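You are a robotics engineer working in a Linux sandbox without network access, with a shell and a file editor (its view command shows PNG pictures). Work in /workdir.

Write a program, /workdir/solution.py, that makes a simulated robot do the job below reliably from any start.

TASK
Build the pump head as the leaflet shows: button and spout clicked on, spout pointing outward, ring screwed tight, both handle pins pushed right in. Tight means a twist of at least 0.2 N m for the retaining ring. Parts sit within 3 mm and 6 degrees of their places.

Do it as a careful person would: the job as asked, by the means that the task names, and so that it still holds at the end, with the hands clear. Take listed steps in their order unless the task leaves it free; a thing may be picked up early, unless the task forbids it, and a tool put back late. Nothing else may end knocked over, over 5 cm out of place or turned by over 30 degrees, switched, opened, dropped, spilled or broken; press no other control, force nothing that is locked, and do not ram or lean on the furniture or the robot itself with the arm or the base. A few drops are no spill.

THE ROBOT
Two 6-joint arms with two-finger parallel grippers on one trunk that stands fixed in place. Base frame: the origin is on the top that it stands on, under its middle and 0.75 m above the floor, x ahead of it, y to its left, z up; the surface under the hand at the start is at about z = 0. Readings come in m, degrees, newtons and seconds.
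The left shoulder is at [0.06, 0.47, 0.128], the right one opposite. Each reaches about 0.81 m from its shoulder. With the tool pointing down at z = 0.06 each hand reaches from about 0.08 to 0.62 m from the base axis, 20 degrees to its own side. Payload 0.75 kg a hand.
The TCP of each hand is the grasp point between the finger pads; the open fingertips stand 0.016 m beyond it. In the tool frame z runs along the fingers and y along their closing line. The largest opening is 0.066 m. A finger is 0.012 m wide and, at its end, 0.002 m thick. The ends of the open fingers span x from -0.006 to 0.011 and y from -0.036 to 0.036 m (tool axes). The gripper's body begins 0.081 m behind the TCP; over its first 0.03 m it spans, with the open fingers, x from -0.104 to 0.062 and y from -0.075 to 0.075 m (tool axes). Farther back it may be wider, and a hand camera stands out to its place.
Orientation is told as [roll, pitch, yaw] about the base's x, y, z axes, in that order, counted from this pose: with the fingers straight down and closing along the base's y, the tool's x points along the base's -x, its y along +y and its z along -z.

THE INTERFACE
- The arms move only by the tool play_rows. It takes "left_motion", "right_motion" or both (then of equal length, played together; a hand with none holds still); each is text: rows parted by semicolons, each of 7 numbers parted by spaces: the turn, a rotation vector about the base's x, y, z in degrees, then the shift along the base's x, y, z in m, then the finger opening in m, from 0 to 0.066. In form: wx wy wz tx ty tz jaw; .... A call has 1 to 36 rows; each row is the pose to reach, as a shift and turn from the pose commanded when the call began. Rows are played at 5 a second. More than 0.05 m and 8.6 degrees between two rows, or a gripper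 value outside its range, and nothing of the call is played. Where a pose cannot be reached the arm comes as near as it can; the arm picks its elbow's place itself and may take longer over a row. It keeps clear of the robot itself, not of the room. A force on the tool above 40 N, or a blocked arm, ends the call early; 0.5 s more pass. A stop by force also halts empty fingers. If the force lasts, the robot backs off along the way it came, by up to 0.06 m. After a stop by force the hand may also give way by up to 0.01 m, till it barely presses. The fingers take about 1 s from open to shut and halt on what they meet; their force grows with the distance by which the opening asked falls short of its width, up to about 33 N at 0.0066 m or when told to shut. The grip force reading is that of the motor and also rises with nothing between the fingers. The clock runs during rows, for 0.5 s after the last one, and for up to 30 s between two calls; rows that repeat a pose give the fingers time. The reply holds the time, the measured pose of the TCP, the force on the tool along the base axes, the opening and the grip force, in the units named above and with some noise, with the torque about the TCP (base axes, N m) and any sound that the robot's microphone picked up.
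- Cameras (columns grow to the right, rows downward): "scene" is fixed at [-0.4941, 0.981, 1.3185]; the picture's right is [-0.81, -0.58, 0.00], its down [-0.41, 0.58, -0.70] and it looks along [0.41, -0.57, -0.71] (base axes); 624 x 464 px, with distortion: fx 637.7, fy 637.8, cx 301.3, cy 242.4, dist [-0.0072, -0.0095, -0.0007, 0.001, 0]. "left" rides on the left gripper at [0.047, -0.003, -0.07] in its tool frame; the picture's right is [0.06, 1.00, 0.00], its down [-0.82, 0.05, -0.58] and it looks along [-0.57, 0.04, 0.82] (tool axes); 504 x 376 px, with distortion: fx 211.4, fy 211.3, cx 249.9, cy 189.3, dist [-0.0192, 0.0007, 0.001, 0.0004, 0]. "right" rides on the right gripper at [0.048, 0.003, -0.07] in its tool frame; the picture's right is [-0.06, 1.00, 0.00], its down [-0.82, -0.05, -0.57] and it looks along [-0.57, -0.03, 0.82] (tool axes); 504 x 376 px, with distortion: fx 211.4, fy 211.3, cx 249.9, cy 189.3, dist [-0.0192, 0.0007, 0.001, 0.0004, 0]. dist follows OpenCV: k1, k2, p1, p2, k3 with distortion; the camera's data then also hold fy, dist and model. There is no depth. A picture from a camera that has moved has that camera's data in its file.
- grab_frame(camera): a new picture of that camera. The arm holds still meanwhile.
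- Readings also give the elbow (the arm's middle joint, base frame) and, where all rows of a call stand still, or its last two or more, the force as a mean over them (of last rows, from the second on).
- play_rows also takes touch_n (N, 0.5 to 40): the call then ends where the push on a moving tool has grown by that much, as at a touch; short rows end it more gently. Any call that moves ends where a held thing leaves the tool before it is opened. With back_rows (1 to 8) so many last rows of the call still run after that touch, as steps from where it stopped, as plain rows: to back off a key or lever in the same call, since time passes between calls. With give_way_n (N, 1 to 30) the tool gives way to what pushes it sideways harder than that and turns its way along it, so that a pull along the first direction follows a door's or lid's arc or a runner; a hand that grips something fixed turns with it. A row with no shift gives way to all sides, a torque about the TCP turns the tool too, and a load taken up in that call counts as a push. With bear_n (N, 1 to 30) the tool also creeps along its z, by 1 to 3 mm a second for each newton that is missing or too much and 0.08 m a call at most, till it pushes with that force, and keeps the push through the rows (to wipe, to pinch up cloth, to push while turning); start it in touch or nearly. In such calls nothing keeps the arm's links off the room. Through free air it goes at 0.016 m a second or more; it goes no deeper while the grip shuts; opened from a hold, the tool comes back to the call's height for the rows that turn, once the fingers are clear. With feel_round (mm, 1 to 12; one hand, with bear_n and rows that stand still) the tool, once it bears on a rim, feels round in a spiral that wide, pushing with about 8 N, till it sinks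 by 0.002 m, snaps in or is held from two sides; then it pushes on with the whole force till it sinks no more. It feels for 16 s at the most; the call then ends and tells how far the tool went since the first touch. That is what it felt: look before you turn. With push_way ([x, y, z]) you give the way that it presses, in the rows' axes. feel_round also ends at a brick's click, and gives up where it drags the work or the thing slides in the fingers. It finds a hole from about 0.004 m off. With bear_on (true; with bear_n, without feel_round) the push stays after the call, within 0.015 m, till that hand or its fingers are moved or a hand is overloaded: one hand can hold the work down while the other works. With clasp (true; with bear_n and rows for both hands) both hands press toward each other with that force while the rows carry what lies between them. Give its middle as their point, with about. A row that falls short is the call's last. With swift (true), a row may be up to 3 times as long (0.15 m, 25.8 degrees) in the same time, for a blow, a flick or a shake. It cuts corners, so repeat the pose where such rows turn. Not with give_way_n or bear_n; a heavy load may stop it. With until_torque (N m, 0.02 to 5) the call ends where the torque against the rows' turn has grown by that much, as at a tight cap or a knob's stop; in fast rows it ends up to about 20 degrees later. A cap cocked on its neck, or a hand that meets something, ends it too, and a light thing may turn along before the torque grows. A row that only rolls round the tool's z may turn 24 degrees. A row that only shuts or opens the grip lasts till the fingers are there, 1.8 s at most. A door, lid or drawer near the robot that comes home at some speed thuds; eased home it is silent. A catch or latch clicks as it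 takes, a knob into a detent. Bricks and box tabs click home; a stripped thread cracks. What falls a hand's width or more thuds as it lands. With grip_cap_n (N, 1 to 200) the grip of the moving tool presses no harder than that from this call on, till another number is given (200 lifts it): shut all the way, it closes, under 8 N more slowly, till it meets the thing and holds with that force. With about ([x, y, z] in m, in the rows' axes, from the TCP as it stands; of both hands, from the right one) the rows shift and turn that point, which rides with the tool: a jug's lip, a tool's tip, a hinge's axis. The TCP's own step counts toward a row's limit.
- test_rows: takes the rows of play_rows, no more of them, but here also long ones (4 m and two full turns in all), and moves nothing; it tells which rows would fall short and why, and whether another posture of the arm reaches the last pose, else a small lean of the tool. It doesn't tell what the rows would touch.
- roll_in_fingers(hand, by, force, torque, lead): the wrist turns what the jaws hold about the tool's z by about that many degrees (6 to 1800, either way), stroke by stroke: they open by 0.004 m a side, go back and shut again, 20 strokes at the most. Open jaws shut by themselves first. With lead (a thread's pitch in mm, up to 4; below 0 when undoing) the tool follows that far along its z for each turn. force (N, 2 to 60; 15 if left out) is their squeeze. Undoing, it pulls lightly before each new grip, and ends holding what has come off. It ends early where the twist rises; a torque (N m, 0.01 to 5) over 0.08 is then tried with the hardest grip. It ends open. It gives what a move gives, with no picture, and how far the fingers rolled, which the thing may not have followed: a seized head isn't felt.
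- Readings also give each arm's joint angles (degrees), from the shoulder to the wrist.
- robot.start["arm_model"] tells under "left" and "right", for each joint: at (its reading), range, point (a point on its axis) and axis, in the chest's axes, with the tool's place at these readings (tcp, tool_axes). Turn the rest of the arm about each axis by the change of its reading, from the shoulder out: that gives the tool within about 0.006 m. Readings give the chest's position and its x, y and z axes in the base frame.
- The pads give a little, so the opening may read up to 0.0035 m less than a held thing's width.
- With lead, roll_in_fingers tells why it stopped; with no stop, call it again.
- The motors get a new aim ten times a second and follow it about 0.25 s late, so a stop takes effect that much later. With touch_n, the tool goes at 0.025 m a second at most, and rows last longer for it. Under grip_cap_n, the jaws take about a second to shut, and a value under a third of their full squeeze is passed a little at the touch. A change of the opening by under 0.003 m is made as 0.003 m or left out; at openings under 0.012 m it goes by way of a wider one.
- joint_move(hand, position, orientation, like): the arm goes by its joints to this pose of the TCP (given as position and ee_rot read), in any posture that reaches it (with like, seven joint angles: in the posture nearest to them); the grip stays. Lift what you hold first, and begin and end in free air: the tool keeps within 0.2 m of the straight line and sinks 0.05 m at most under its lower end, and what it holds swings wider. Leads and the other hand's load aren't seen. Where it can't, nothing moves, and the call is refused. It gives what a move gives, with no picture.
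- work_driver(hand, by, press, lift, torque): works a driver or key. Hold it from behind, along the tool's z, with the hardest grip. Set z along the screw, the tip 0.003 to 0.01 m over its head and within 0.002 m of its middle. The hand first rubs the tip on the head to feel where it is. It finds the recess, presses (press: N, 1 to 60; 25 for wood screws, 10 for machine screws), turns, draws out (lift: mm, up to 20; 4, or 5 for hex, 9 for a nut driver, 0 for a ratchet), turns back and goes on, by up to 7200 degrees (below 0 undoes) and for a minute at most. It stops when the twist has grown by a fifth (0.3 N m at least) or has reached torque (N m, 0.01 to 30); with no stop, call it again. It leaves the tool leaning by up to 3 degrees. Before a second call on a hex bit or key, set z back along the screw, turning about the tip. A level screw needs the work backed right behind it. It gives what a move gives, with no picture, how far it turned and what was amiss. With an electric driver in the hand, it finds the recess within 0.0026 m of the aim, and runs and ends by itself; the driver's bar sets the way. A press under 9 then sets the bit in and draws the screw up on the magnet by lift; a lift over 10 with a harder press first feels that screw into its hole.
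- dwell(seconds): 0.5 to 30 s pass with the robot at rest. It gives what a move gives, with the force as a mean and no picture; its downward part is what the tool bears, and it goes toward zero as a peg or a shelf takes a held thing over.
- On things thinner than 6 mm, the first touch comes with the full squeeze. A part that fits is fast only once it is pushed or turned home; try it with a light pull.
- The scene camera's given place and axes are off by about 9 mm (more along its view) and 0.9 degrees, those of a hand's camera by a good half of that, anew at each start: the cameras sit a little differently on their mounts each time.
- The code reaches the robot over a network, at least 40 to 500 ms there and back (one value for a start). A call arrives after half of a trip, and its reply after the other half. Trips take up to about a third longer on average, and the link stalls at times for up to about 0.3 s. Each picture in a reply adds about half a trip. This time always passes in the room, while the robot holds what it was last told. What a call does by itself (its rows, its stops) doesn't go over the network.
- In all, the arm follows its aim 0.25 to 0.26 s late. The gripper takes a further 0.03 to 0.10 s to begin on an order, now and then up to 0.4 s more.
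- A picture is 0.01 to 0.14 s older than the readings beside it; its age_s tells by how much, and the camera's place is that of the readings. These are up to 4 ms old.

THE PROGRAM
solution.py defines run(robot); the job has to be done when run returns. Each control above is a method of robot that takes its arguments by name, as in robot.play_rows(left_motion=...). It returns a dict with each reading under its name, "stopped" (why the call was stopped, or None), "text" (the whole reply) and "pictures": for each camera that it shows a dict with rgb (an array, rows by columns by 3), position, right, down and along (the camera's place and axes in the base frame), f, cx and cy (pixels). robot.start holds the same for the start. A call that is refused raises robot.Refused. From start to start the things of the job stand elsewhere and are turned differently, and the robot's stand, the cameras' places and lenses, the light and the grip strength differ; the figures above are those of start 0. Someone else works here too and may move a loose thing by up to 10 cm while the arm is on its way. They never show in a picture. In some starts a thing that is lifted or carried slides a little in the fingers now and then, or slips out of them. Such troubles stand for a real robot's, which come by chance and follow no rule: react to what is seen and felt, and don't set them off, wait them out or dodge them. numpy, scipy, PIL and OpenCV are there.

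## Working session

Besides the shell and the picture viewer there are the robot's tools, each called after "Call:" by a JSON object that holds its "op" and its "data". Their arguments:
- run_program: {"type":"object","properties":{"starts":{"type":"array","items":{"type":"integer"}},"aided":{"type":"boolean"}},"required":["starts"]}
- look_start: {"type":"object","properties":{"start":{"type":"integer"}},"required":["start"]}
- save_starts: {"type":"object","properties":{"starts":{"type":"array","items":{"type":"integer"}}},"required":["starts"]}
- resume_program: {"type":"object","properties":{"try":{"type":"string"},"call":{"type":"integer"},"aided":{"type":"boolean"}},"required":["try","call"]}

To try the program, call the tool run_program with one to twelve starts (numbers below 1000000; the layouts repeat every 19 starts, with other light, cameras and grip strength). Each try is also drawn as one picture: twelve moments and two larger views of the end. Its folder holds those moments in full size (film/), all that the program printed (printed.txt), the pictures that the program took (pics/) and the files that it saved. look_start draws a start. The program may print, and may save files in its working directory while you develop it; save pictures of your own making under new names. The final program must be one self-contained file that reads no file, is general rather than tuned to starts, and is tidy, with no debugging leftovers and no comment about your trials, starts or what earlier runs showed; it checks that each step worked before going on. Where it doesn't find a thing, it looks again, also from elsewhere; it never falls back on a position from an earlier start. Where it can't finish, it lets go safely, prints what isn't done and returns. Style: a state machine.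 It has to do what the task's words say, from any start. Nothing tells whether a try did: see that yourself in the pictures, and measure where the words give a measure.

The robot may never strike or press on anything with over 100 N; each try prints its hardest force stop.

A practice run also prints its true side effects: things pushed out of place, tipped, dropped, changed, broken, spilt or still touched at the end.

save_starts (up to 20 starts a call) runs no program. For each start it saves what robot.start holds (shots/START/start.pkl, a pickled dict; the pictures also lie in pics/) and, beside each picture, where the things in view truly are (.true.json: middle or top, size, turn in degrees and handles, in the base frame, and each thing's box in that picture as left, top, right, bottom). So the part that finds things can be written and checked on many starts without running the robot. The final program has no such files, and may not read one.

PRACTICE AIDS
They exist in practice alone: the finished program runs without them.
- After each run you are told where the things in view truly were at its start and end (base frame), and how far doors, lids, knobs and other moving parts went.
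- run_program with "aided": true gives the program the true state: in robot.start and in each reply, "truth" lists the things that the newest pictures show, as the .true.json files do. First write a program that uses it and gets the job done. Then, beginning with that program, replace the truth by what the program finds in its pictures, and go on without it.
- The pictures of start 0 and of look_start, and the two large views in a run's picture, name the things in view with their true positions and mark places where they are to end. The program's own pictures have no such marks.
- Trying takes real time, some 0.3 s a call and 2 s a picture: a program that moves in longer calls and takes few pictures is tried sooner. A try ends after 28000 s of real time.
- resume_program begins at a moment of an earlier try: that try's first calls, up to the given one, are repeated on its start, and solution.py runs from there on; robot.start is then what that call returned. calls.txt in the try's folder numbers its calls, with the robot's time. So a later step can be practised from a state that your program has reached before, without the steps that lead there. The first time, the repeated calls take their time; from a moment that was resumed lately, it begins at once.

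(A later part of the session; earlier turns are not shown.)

View /workdir/v/a.png

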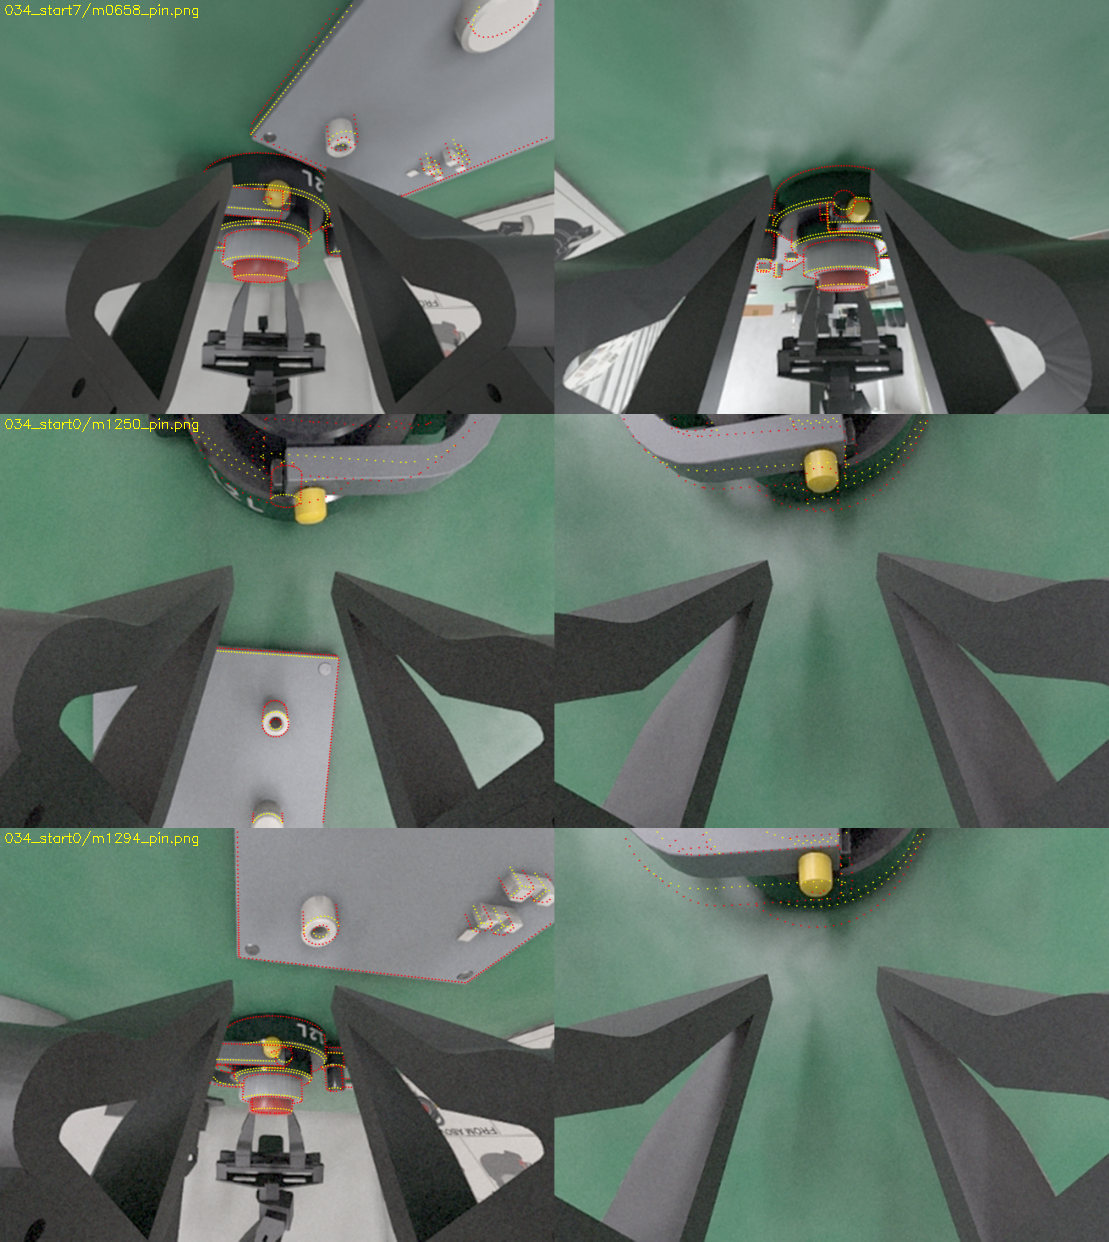

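```bash
cd /workdir; awk '/\[.spring.\]/{p=1} p' runs/034_start6/log.txt | grep -v "choose\|arrange\|recover" | cut -c1-190 | head -n 44; echo; grep -v "choose\|arrange\|recover" runs/034_start5/log.txt | grep -B6 -A5 "relay: the bellows" | cut -c1-190;  awk '/\[.pin.\]/{p=1} p' runs/034_start5/log.txt | grep -v "choose\|arrange" | cut -c1-190 | head -n 32
```

```text
== 81 t None fetch ['spring']
    fit spring sc 0.56 paint 0.98 at [295. 283.  25.] yaw 0 true (300 281 25 y97 t0)
    fit spring sc 0.27 paint 0.73 at [295. 283.  25.] yaw 0 true (330 238 25 y97 t0)
    take !! the fingers closed to 0.0 mm on the spring left spring w 0.0 z [ 0. -0. -1.] held 
fetch: the fingers closed to 0.0 mm on the spring
== 98 t 216.0 fetch ['spring']
    fit spring sc 0.31 paint 0.88 at [304. 304.  21.] yaw 0 true (330 238 25 y97 t0)
    fit spring sc 0.32 paint 0.87 at [307. 304.  15.] yaw -2 true (330 238 25 y97 t0)
    take !! the left arm was stopped: stopped in row 7 (left hand): the force on the tool passed its limit at 47 N (the readings are from after the stop); the commanded pose is now the measu
fetch: the left arm was stopped: stopped in row 7 (left hand): the force on the tool passed its limit at 47 N (the readings are from after the stop); the commanded pose is now the measured o
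== 109 t 233.4 fetch ['spring']
    fit spring sc 0.34 paint 0.93 at [307. 303.  17.] yaw -2 true (330 238 25 y97 t0)
    fit spring sc 0.33 paint 0.94 at [308. 302.  14.] yaw 1 true (330 238 25 y97 t0)
    take !! the left arm was stopped: stopped in row 5 (left hand): the force on the tool passed its limit at 51 N (the readings are from after the stop); the commanded pose is now the measu
fetch: the left arm was stopped: stopped in row 5 (left hand): the force on the tool passed its limit at 51 N (the readings are from after the stop); the commanded pose is now the measured o
== 119 t 249.8 fetch ['spring']
== 119 t 249.8 insert ['spring']
insert: the spring is not where it was
== 122 t 254.4 search ['spring']
    locate spring lost False sc 0.35 at [325. 241.  26.] z [-0.  0.  1.] true (330 238 25 y97 t0)
== 132 t None fetch ['spring']
    fit spring sc 0.56 paint 0.99 at [327. 240.  23.] yaw 4 true (330 238 25 y97 t0)
    fit spring sc 0.48 paint 0.99 at [327. 240.  25.] yaw 4 true (330 238 25 y97 t0)
    take left spring w 22.1 z [ 0.01 -0.01 -1.  ] held [ -0.38   0.01   2.35  -0.   -16.36   0.06]
== 143 t None fetch ['spring']
== 143 t None insert ['spring']
    fit housing sc 0.46 paint 0.71 at [375.  39.  28.] yaw -93 true (377 36 27 y-5 t0)
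    fit housing sc 0.39 paint 0.78 at [375.  38.  27.] yaw -94 true (377 36 27 y-5 t0)
    watch [-0.47 -0.08 70.06 -0.67 -0.4   0.12] sc [0.36 0.46 0.5  0.2 ] F [ 1.1 -2.4  0.4] true (375 33 112 y-152 t17) | (377 36 27 y-5 t0)
    watch [-8.73  5.02 28.94  7.65  8.38  0.48] sc [0.39 0.45 0.59 0.58] F [ 1.1 -1.1  5.2] true (376 30 67 y-148 t12) | (377 36 27 y-5 t0)
insert: the left arm is far from its goal
== 160 t 334.0 fetch ['spring']
== 160 t 334.0 insert ['spring']
    fit housing sc 0.45 paint 0.80 at [375.  39.  28.] yaw -94 true (377 36 27 y-5 t0)
    fit housing sc 0.45 paint 0.76 at [375.  38.  27.] yaw -94 true (377 36 27 y-5 t0)
    watch [ 1.24 -1.1  72.7   0.08  0.4   0.12] sc [0.41 0.46 0.54 0.33] F [ 1.7 -2.3 -0.7] true (377 38 110 y-148 t1) | (377 36 27 y-5 t0)
    watch [ 0.82 -0.05 17.29 -0.26 -0.13 -0.2 ] sc [0.46 0.45 0.6  0.48] F [-5.1  7.2 -2.8] true (376 37 56 y-148 t1) | (377 36 27 y-5 t0)
    watch [ 0.4   0.45 12.1   0.06 -0.25 -0.26] sc [0.47 0.44 0.54 0.54] F [-0.4  0.1  0. ] true (377 36 51 y-148 t1) | (377 36 27 y-5 t0)
    watch [-1.25 -0.48  2.04 -0.11 -0.01 -0.12] sc [0.47 0.43 0.52 0.61] F [ 5.4 -7.1  1.3] true (377 35 41 y-148 t1) | (377 36 27 y-5 t0)
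== 181 t 374.6 check ['spring']
    fit housing sc 0.43 paint 0.77 at [375.  39.  27.] yaw -93 true (377 36 27 y-5 t0)
    measure spring off [ 0.61 -0.47 -1.71 -0.51 -1.56  0.07] sc 0.60 paint 0.82 true (377 35 37 y-147 t0) | (377 36 27 y-5 t0)
== 183 t None fetch ['bellows']
    take !! the right arm finds no clear way left bellows w 32.0 z [-0.03 -0.1  -0.99] held 

    fit housing sc 0.41 paint 0.82 at [288.  27.  27.] yaw -177 true (291 25 27 y-88 t0)
    measure spring off [ 1.25 -0.63  0.01 -0.33 -0.76 -0.16] sc 0.50 paint 0.92 true (293 25 37 y25 t0) | (291 25 27 y-88 t0)
== 120 t None fetch ['bellows']
== 120 t None relay ['bellows']
    fit !! the bellows is not where it was bellows sc 0.08 paint 0.06 at [ 86. -59.  23.] yaw 1 true (22 -113 23 y-177 t0)
    take !! the bellows is not where it was right bellows w 57.1 z [-0.44  0.24 -0.86] held 
relay: the bellows is not where it was
== 128 t 246.3 search ['bellows']
    locate bellows lost False sc 0.64 at [  21. -113.   22.] z [0. 0. 1.] true (22 -113 23 y-177 t0)
== 138 t None fetch ['bellows']
== 138 t None relay ['bellows']
    fit bellows sc 0.77 paint 0.88 at [  22. -113.   23.] yaw 0 true (22 -113 23 y-177 t0)
== 535 t None fetch ['pin']
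    fit pin sc 0.42 paint 0.81 at [361. 296.  19.] yaw 0 true (366 296 16 y93 t91) (366 221 16 y93 t91)
    fit pin sc 0.45 paint 0.82 at [361. 295.  19.] yaw 1 true (366 296 16 y93 t91) (366 221 16 y93 t91)
    take left pin w 10.3 z [-0.   -0.02 -1.  ] held [-0.64  0.04  0.18 -0.03 -0.05 -0.69]
== 549 t None fetch ['pin']
== 549 t None insert ['pin']
    fit housing sc 0.54 paint 0.87 at [280.  19.  39.] yaw 60 true (274 1 27 y150 t0)
    fit housing sc 0.47 paint 0.80 at [281.  20.  37.] yaw 60 true (274 1 27 y150 t0)
    watch [11.25 54.73 29.53  8.86 -0.16  0.13] sc [0.44 0.5  0.4  0.28] F [ 0.7  0.7 -0.3] true (210 41 86 y-95 t101) (366 221 16 y93 t91) | (274 1 27 y150 t0)
    watch [-0.6   0.78 32.65 -0.07  0.48 -0.02] sc [0.46 0.45 0.55 0.24] F [-0.5  0.1 -1.3] true (206 41 34 y-113 t93) (366 221 16 y93 t91) | (274 1 27 y150 t0)
    watch [ 0.06 -0.17 26.33  0.46 -0.74 -0.33] sc [0.45 0.42 0.5  0.26] F [ 2.1 -3.  -0.1] true (211 37 33 y-112 t94) (366 221 16 y93 t91) | (274 1 27 y150 t0)
    watch [ 0.19  1.18 22.62  0.17 -0.03 -0.09] sc [0.46 0.34 0.49 0.16] F [ 0.6 -0.8 -0.9] true (215 34 34 y-112 t93) (366 221 16 y93 t91) | (275 0 27 y150 t0)
    watch [ 0.11  0.2  26.47  0.8  -0.1  -1.09] sc [0.45 0.38 0.51 0.21] F [ 3.4 -4.1  0.8] true (212 36 33 y-110 t94) (366 221 16 y93 t91) | (275 0 27 y150 t0)
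    watch [ 0.83  1.58 19.96 -0.11 -1.14 -0.07] sc [0.45 0.33 0.44 0.09] F [ 0.1 -0.4 -0.7] true (218 32 35 y-112 t94) (366 221 16 y93 t91) | (275 0 27 y150 t0)
    watch [ 0.72  0.8  14.05  0.04 -0.52 -0.09] sc [0.48 0.33 0.4  0.18] F [-0.7  0.2  0. ] true (223 29 34 y-109 t94) (366 221 16 y93 t91) | (275 0 27 y150 t0)
    watch [ 0.68  0.86 12.14 -0.12 -0.25  0.05] sc [0.48 0.32 0.43 0.11] F [-1.8  0.9 -1.3] true (227 25 35 y-109 t95) (366 221 16 y93 t91) | (278 -2 27 y150 t0)
    watch !! the housing is not where it was [ 1.12  0.73 11.66 -0.28 -0.87  0.05] sc [0.48 0.32 0.43 0.11] F [-2.   1.  -0.6] true (215 32 34 y-104 t98) (366 221 16 y93 t91) | (267 5 27 y15
insert: the housing is not where it was
== 593 t None recover ['pin']
recover: the pin is not where it was
== 595 t 988.8 recover ['pin']
== 597 t 990.3 search ['pin']
    locate housing lost False sc 0.33 at [275.  23.  37.] z [0.01 0.   1.  ] true (269 5 27 y152 t0)
== 610 t None search ['pin']
    locate pin lost False sc 0.63 at [229.  35.   4.] z [0.87 0.49 0.  ] true (215 30 34 y-97 t102) (366 221 16 y93 t91)
== 621 t None fetch ['pin']
== 621 t None relay ['pin']
relay: no grip brings the pin to its place
== 621 t None recover ['pin']
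== 623 t 1047.0 search ['pin']
    locate pin lost False sc 0.61 at [214.  31.  33.] z [-0.88  0.46 -0.06] true (215 30 34 y-97 t102) (366 221 16 y93 t91)
    fit housing sc 0.42 paint 0.84 at [276.  24.  37.] yaw 61 true (269 5 27 y152 t0)
```

View /workdir/runs/034_start6/film.png

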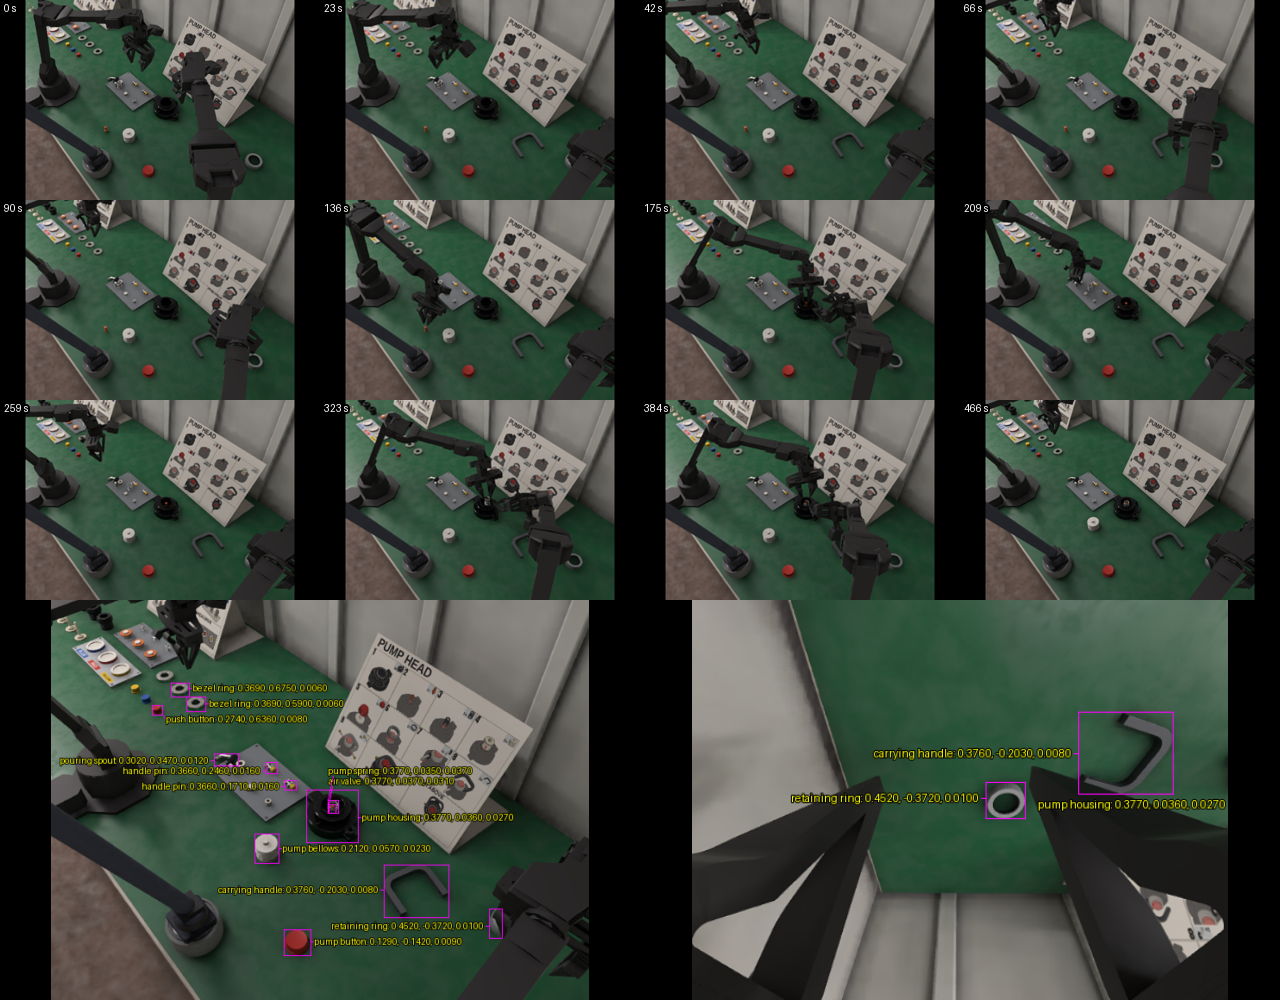

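```bash
cd /workdir; ls; wc -l src/*
```

```text
build.py
dev
pics
runs
shots
show_all.py
solution.py
src
start0
v
    18 src/00_head.py
    82 src/10_poses.py
    97 src/20_mesh.py
    73 src/30_models.py
   168 src/40_views.py
   170 src/50_fit.py
   225 src/55_search.py
    62 src/60_kinematics.py
   115 src/65_eye.py
   230 src/70_arm.py
    82 src/75_grips.py
   243 src/80_bench.py
   204 src/82_plans.py
    67 src/85_hands.py
   173 src/88_fitting.py
   191 src/90_job.py
  2200 total
```

```bash
cd /workdir; cat src/00_head.py src/10_poses.py src/20_mesh.py src/30_models.py
```

```text
"""Builds the pump head with two soft arms, guided by their hand cameras.

Poses are 4 x 4 matrices in the base frame, in metres. Models and offsets are written in millimetres.
"""
import collections
import functools
import itertools
import re

import cv2
import numpy as np
from scipy.spatial import cKDTree
from scipy.spatial.transform import Rotation

MM = 0.001
DEG = np.pi / 180
EX, EY, EZ = np.eye(3)
UNITS = np.repeat([MM, DEG], 3)
# ---------------------------------------------------------------------------------------------- poses

def unit(v):
    return v / np.maximum(np.linalg.norm(v, axis=-1, keepdims=True), 1e-12)


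def exp_turn(v):
    return cv2.Rodrigues(np.array(v, float))[0]


def log_turn(R):
    v = np.array([R[2, 1] - R[1, 2], R[0, 2] - R[2, 0], R[1, 0] - R[0, 1]]) / 2
    sin, cos = np.sqrt(v @ v), (R[0, 0] + R[1, 1] + R[2, 2] - 1) / 2
    if cos < -0.99:
        return Rotation.from_matrix(R).as_rotvec()
    return v * (np.arctan2(sin, cos) / sin if sin > 1e-12 else 1)


def pose(R=np.eye(3), p=(0, 0, 0)):
    M = np.eye(4)
    M[:3, :3], M[:3, 3] = R, p
    return M


def shift(x=0.0, y=0.0, z=0.0):
    """A shift given in millimetres."""
    return pose(p=(x * MM, y * MM, z * MM))


def turn(axis, degrees):
    return pose(exp_turn(axis * degrees * DEG))


def inverse(M):
    return pose(M[:3, :3].T, -M[:3, :3].T @ M[:3, 3])


def apply(M, points):
    return np.asarray(points) @ M[:3, :3].T + M[:3, 3]


def nudge(M, d):
    """The pose M shifted by d[:3] and turned about its own origin by the rotation vector d[3:]."""
    return pose(exp_turn(d[3:]) @ M[:3, :3], M[:3, 3] + d[:3])


def gap(A, B):
    """The nudge that takes pose B to pose A."""
    return np.concatenate([A[:3, 3] - B[:3, 3], log_turn(A[:3, :3] @ B[:3, :3].T)])


def heading(v):
    return np.arctan2(v[1], v[0]) / DEG


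def angle(a, b):
    return np.arccos(np.clip(unit(a) @ unit(b), -1, 1)) / DEG


def distance(A, B):
    """How far apart the origins of two poses are, in millimetres."""
    return np.linalg.norm(A[:3, 3] - B[:3, 3]) / MM


def cheapest(costs, extra):
    """The least of some costs, once extra(k), which is slow and never below 0, is added; and its number k."""
    best = np.inf, None
    for k in np.argsort(costs):
        if costs[k] >= best[0]:
            break
        best = min(best, (costs[k] + extra(k), k), key=first)
    return best


def first(option):
    return option[0]


def grid(*spans):
    """All points of a regular grid about the origin; each span is (reach, step)."""
    axes = [np.arange(-int(reach / step), int(reach / step) + 1) * step for reach, step in spans]
    return np.stack(np.meshgrid(*axes, indexing='ij'), -1).reshape(-1, len(spans))
# --------------------------------------------------------------------------------------------- meshes

def skin(loops):
    """A closed mesh (corners, triangles) over a stack of loops."""
    loops = np.asarray(loops, float)
    m, n = loops.shape[:2]
    i, j = np.meshgrid(np.arange(m - 1), np.arange(n), indexing='ij')
    a, b, k = (i * n + j).ravel(), (i * n + (j + 1) % n).ravel(), np.arange(1, n - 1)
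    faces = [np.c_[a, b, b + n], np.c_[a, b + n, a + n], np.c_[0 * k, k + 1, k], np.c_[0 * k, k, k + 1] + (m - 1) * n]
    return loops.reshape(-1, 3), np.vstack(faces)


def circle(radius, n):
    a = np.arange(n) * 2 * np.pi / n
    return np.c_[np.cos(a), np.sin(a), 0 * a] * radius * (1 + (np.pi / n) ** 2 / 3)


def lathe(profile, n=24, at=(0, 0, 0), about=np.eye(4)):
    """A solid of revolution; the profile lists (radius, height) from the bottom round the outside."""
    corners, faces = skin([circle(r, n) + [0, 0, z] for r, z in profile])
    return corners @ about[:3, :3].T + at, faces


def hoop(profile, n=32):
    corners, faces = lathe(profile + profile[:1], n)
    return corners[:-n], faces[:-2 * (n - 2)] % (len(corners) - n)


def box(x0, x1, y0, y1, z0, z1):
    (x0, x1), (y0, y1) = sorted((x0, x1)), sorted((y0, y1))
    return skin([[(x0, y0, z), (x1, y0, z), (x1, y1, z), (x0, y1, z)] for z in (z0, z1)])


def sweep(path, section, side):
    """A section carried along a path, with its second axis kept along side."""
    path = np.asarray(path, float)
    d = unit(np.diff(path, axis=0))
    along = unit(np.vstack([d[:1], d[:-1] + d[1:], d[-1:]]))
    across = np.cross(side, along) / np.sum(along * np.vstack([d, d[-1:]]), 1)[:, None]
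    return skin([p + np.outer(section[:, 0], a) + np.outer(section[:, 1], side) for p, a in zip(path, across)])


def arc(centre, radius, start, end, n):
    a = np.linspace(start, end, n) * DEG
    return np.c_[np.cos(a), np.sin(a)] * radius + centre


class Shape:
    """Painted meshes with their convex edges and with points strewn over their surface."""

    def __init__(self, **painted):
        self.painted = painted
        pieces = [(PAINTS.index(paint), V, F) for paint, meshes in painted.items() for V, F in meshes]
        starts = np.cumsum([0] + [len(V) for _, V, _ in pieces])
        self.corners = np.vstack([V for _, V, _ in pieces]) * MM
        self.faces = np.vstack([F + start for (_, _, F), start in zip(pieces, starts)])
        self.paint = np.concatenate([np.full(len(F), paint) for paint, _, F in pieces])
        a, b, c = self.corners[self.faces].transpose(1, 0, 2)
        cross = np.cross(b - a, c - a)
        self.normals = unit(cross)
        self.centre = (self.corners.min(0) + self.corners.max(0)) / 2
        self.radius = np.linalg.norm(self.corners - self.centre, axis=1).max()

        edges = np.stack([self.faces, np.roll(self.faces, -1, 1)], 2).reshape(-1, 2)
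        order = np.lexsort((edges[:, 0] < edges[:, 1], edges.max(1), edges.min(1)))
        edges, sides = edges[order][1::2], (order // 3).reshape(-1, 2)[:, ::-1]
        n1, n2 = self.normals[sides[:, 0]], self.normals[sides[:, 1]]
        cos = np.sum(n1 * n2, 1)
        convex = np.sum(np.cross(n1, n2) * (self.corners[edges[:, 1]] - self.corners[edges[:, 0]]), 1) > 0
        keep = convex & (cos < 0.9999)
        self.edges, self.sides, self.sharp = edges[keep], sides[keep], cos[keep] < 0.75
        self.glossy = self.paint[self.sides[:, 0]] == PAINTS.index('gloss')
        self.topside = np.maximum(n1, n2)[keep, 2] > 0.5

        area = np.cumsum(np.linalg.norm(cross, axis=1))
        n = max(300, int(area[-1] / 2 / (3.5 * MM) ** 2))
        self.dot_face = np.searchsorted(area, (np.arange(n) + 0.5) * area[-1] / n)
        self.few = np.linspace(0, n - 1, 140).astype(int)
        u, v = (np.arange(n)[:, None] * [0.7548777, 0.5698403] % 1).T
        weights = np.c_[1 - np.sqrt(u), np.sqrt(u) * (1 - v), np.sqrt(u) * v]
        self.dots = np.einsum('ij,ijk->ik', weights, self.corners[self.faces[self.dot_face]])

    def joined(self, others):
        """This shape with others, each at its pose."""
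        painted = {paint: list(meshes) for paint, meshes in self.painted.items()}
        for shape, M in others:
            for paint, meshes in shape.painted.items():
                painted.setdefault(paint, []).extend((apply(M, V * MM) / MM, F) for V, F in meshes)
        return Shape(**painted)

    def triangles(self, M):
        return apply(M, self.corners)[self.faces]

    def on_edges(self, edge, t):
        """Points at the fractions t of the given edges, and the edges' directions."""
        a, b = self.corners[self.edges[edge, 0]], self.corners[self.edges[edge, 1]]
        return a + t[:, None] * (b - a), unit(b - a)
# --------------------------------------------------------------------------------------------- models

PAINTS = ['black', 'gloss', 'slate', 'grey', 'white', 'steel', 'red', 'orange', 'yellow', 'green']


def finger(side):
    """A finger in the tool's frame when the grip is shut."""
    loops = []
    for z, bulge in ((-80, 0), (-60, 5), (-53, 7), (-47, 6), (-41, 3.2), (-37, 0), (16, 0)):
        d = 16 - z
        far, near, outer = -1.9 - 0.36 * min(d, 72), 7.9 + 0.2 * min(d, 72) + bulge, 2 + 0.43 * min(d, 60)
        loop = np.array([(far, 0.1 * d, z), (near, 0.12 * d, z), (near, outer, z), (far, outer, z)])
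        loops.append((loop * [1, side, 1])[::side])
    return Shape(black=[skin(loops)])


FINGERS = {side: finger(side) for side in (1, -1)}
HAND_BOXES = np.array([[(28, -26, -101), (78, 26, -58)], [(-104, -75, -200), (62, 75, -81)]])   # camera, body


@functools.lru_cache(8)
def hand(opening):
    fingers = [(shape, shift(y=side * opening / 2)) for side, shape in FINGERS.items()]
    return Shape(black=[box(*ends.T.ravel()) for ends in HAND_BOXES]).joined(fingers)


@functools.lru_cache(8)
def hand_dots(opening):
    dots = hand(opening).dots
    return np.vstack([dots[::12], dots[dots[:, 2] > -0.03]])


def housing():
    body = lathe([(56, 0), (56, 25.2), (53.9, 27.3), (40.1, 27.3), (40.1, 43.8), (38.3, 45.6), (26.7, 45.6), (26.7, 54),
                  (24.7, 54), (24.7, 14), (8.5, 14), (8.5, 25.8), (4.2, 25.8), (4.2, 14)], 40)
    socket = lathe([(11.7, 16), (11.7, 30), (5, 30), (5, 18)], 20, (64.2, 0, 0))
    pieces = [body, socket, box(50, 74.8, -11, 11, 10.6, 16.8), box(-74.4, -50, -15.2, 15.2, 9, 25.9)]
    for s in (1, -1):
        pieces += [box(-9.1, 9.1, 38.5 * s, 41 * s, 25, 44), box(10.3, 14.7, 42 * s, 51.5 * s, 25, 35.4)]
    return Shape(gloss=pieces)


def handle():
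    path = np.vstack([(9.7, 47.7), arc((-45.6, 23.4), 24.3, 90, 180, 7),
                      arc((-45.6, -23.4), 24.3, 180, 270, 7), (9.7, -47.7)])
    section = np.array([(-6.3, 0), (6.3, 0), (6.3, 14.4), (-6.3, 14.4)])
    holes = [lathe([(2.6, 41.35), (2.6, 54.05)], 12, (0, 0, 7.8), turn(EX, 90 * s)) for s in (1, -1)]
    return Shape(slate=[sweep(np.c_[path, np.zeros(len(path))], section, EZ)] + holes)


def spout():
    path = np.vstack([(0, 26.8), arc((32.5, 15), 11.8, 90, 19, 6), (46.9, 9.4)])
    hub = lathe([(4.7, 0), (4.7, 11.2), (8.4, 11.2), (8.4, 31.5), (7.3, 34), (4.9, 35)], 16)
    return Shape(black=[hub], steel=[sweep(np.insert(path, 1, 0, 1), circle(4.3, 12), EY)])


def tray():
    posts = [lathe([(7, 7), (7, 21.2), (3, 21.2), (3, 9)], 16, (-35.1, -75.1, 0)),
             lathe([(8.8, 7), (8.8, 17)], 16, (-35.1, -10, 0)),
             lathe([(11, 7), (11, 21.5), (5.1, 21.5), (5.1, 9)], 20, (-12, 65, 0)), box(-42, -31.7, 59, 71, 7, 29.7)]
    posts += [box(36 + 2.5 * s, 36 + 7.5 * s, y - 2, y + 2, 7, 18) for y in (-66, -51, 9, 24) for s in (1, -1)]
    return Shape(grey=[box(-70, 70, -110, 110, 0, 8)], white=posts)


SHAPES = {
    'housing': housing(), 'handle': handle(), 'spout': spout(), 'tray': tray(),
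    'valve': Shape(orange=[lathe([(2.6, 0), (2.6, 13), (8.2, 13), (8.2, 14.6), (4.9, 14.6), (4.9, 34)], 16)]),
    'spring': Shape(steel=[hoop([(11.5, 0), (11.5, 34), (10.1, 34), (10.1, 0)], 20)]),
    'bellows': Shape(white=[lathe([(23.9, 0), (23.9, 37.7), (5.5, 37.7), (5.5, 46)], 32)]),
    'button': Shape(red=[lathe([(23.9, 0), (23.9, 1.5), (20.9, 1.5), (19.6, 18)], 32)]),
    'ring': Shape(grey=[hoop([(29.9, 0), (29.8, 19), (21, 19), (21, 17.4), (28, 17.4), (28, 0)])]),
    'pin': Shape(steel=[lathe([(1.5, 0), (2.2, 1.5), (2.2, 25)], 12)], yellow=[lathe([(6.3, 24), (6.3, 35)], 16)]),
}
```

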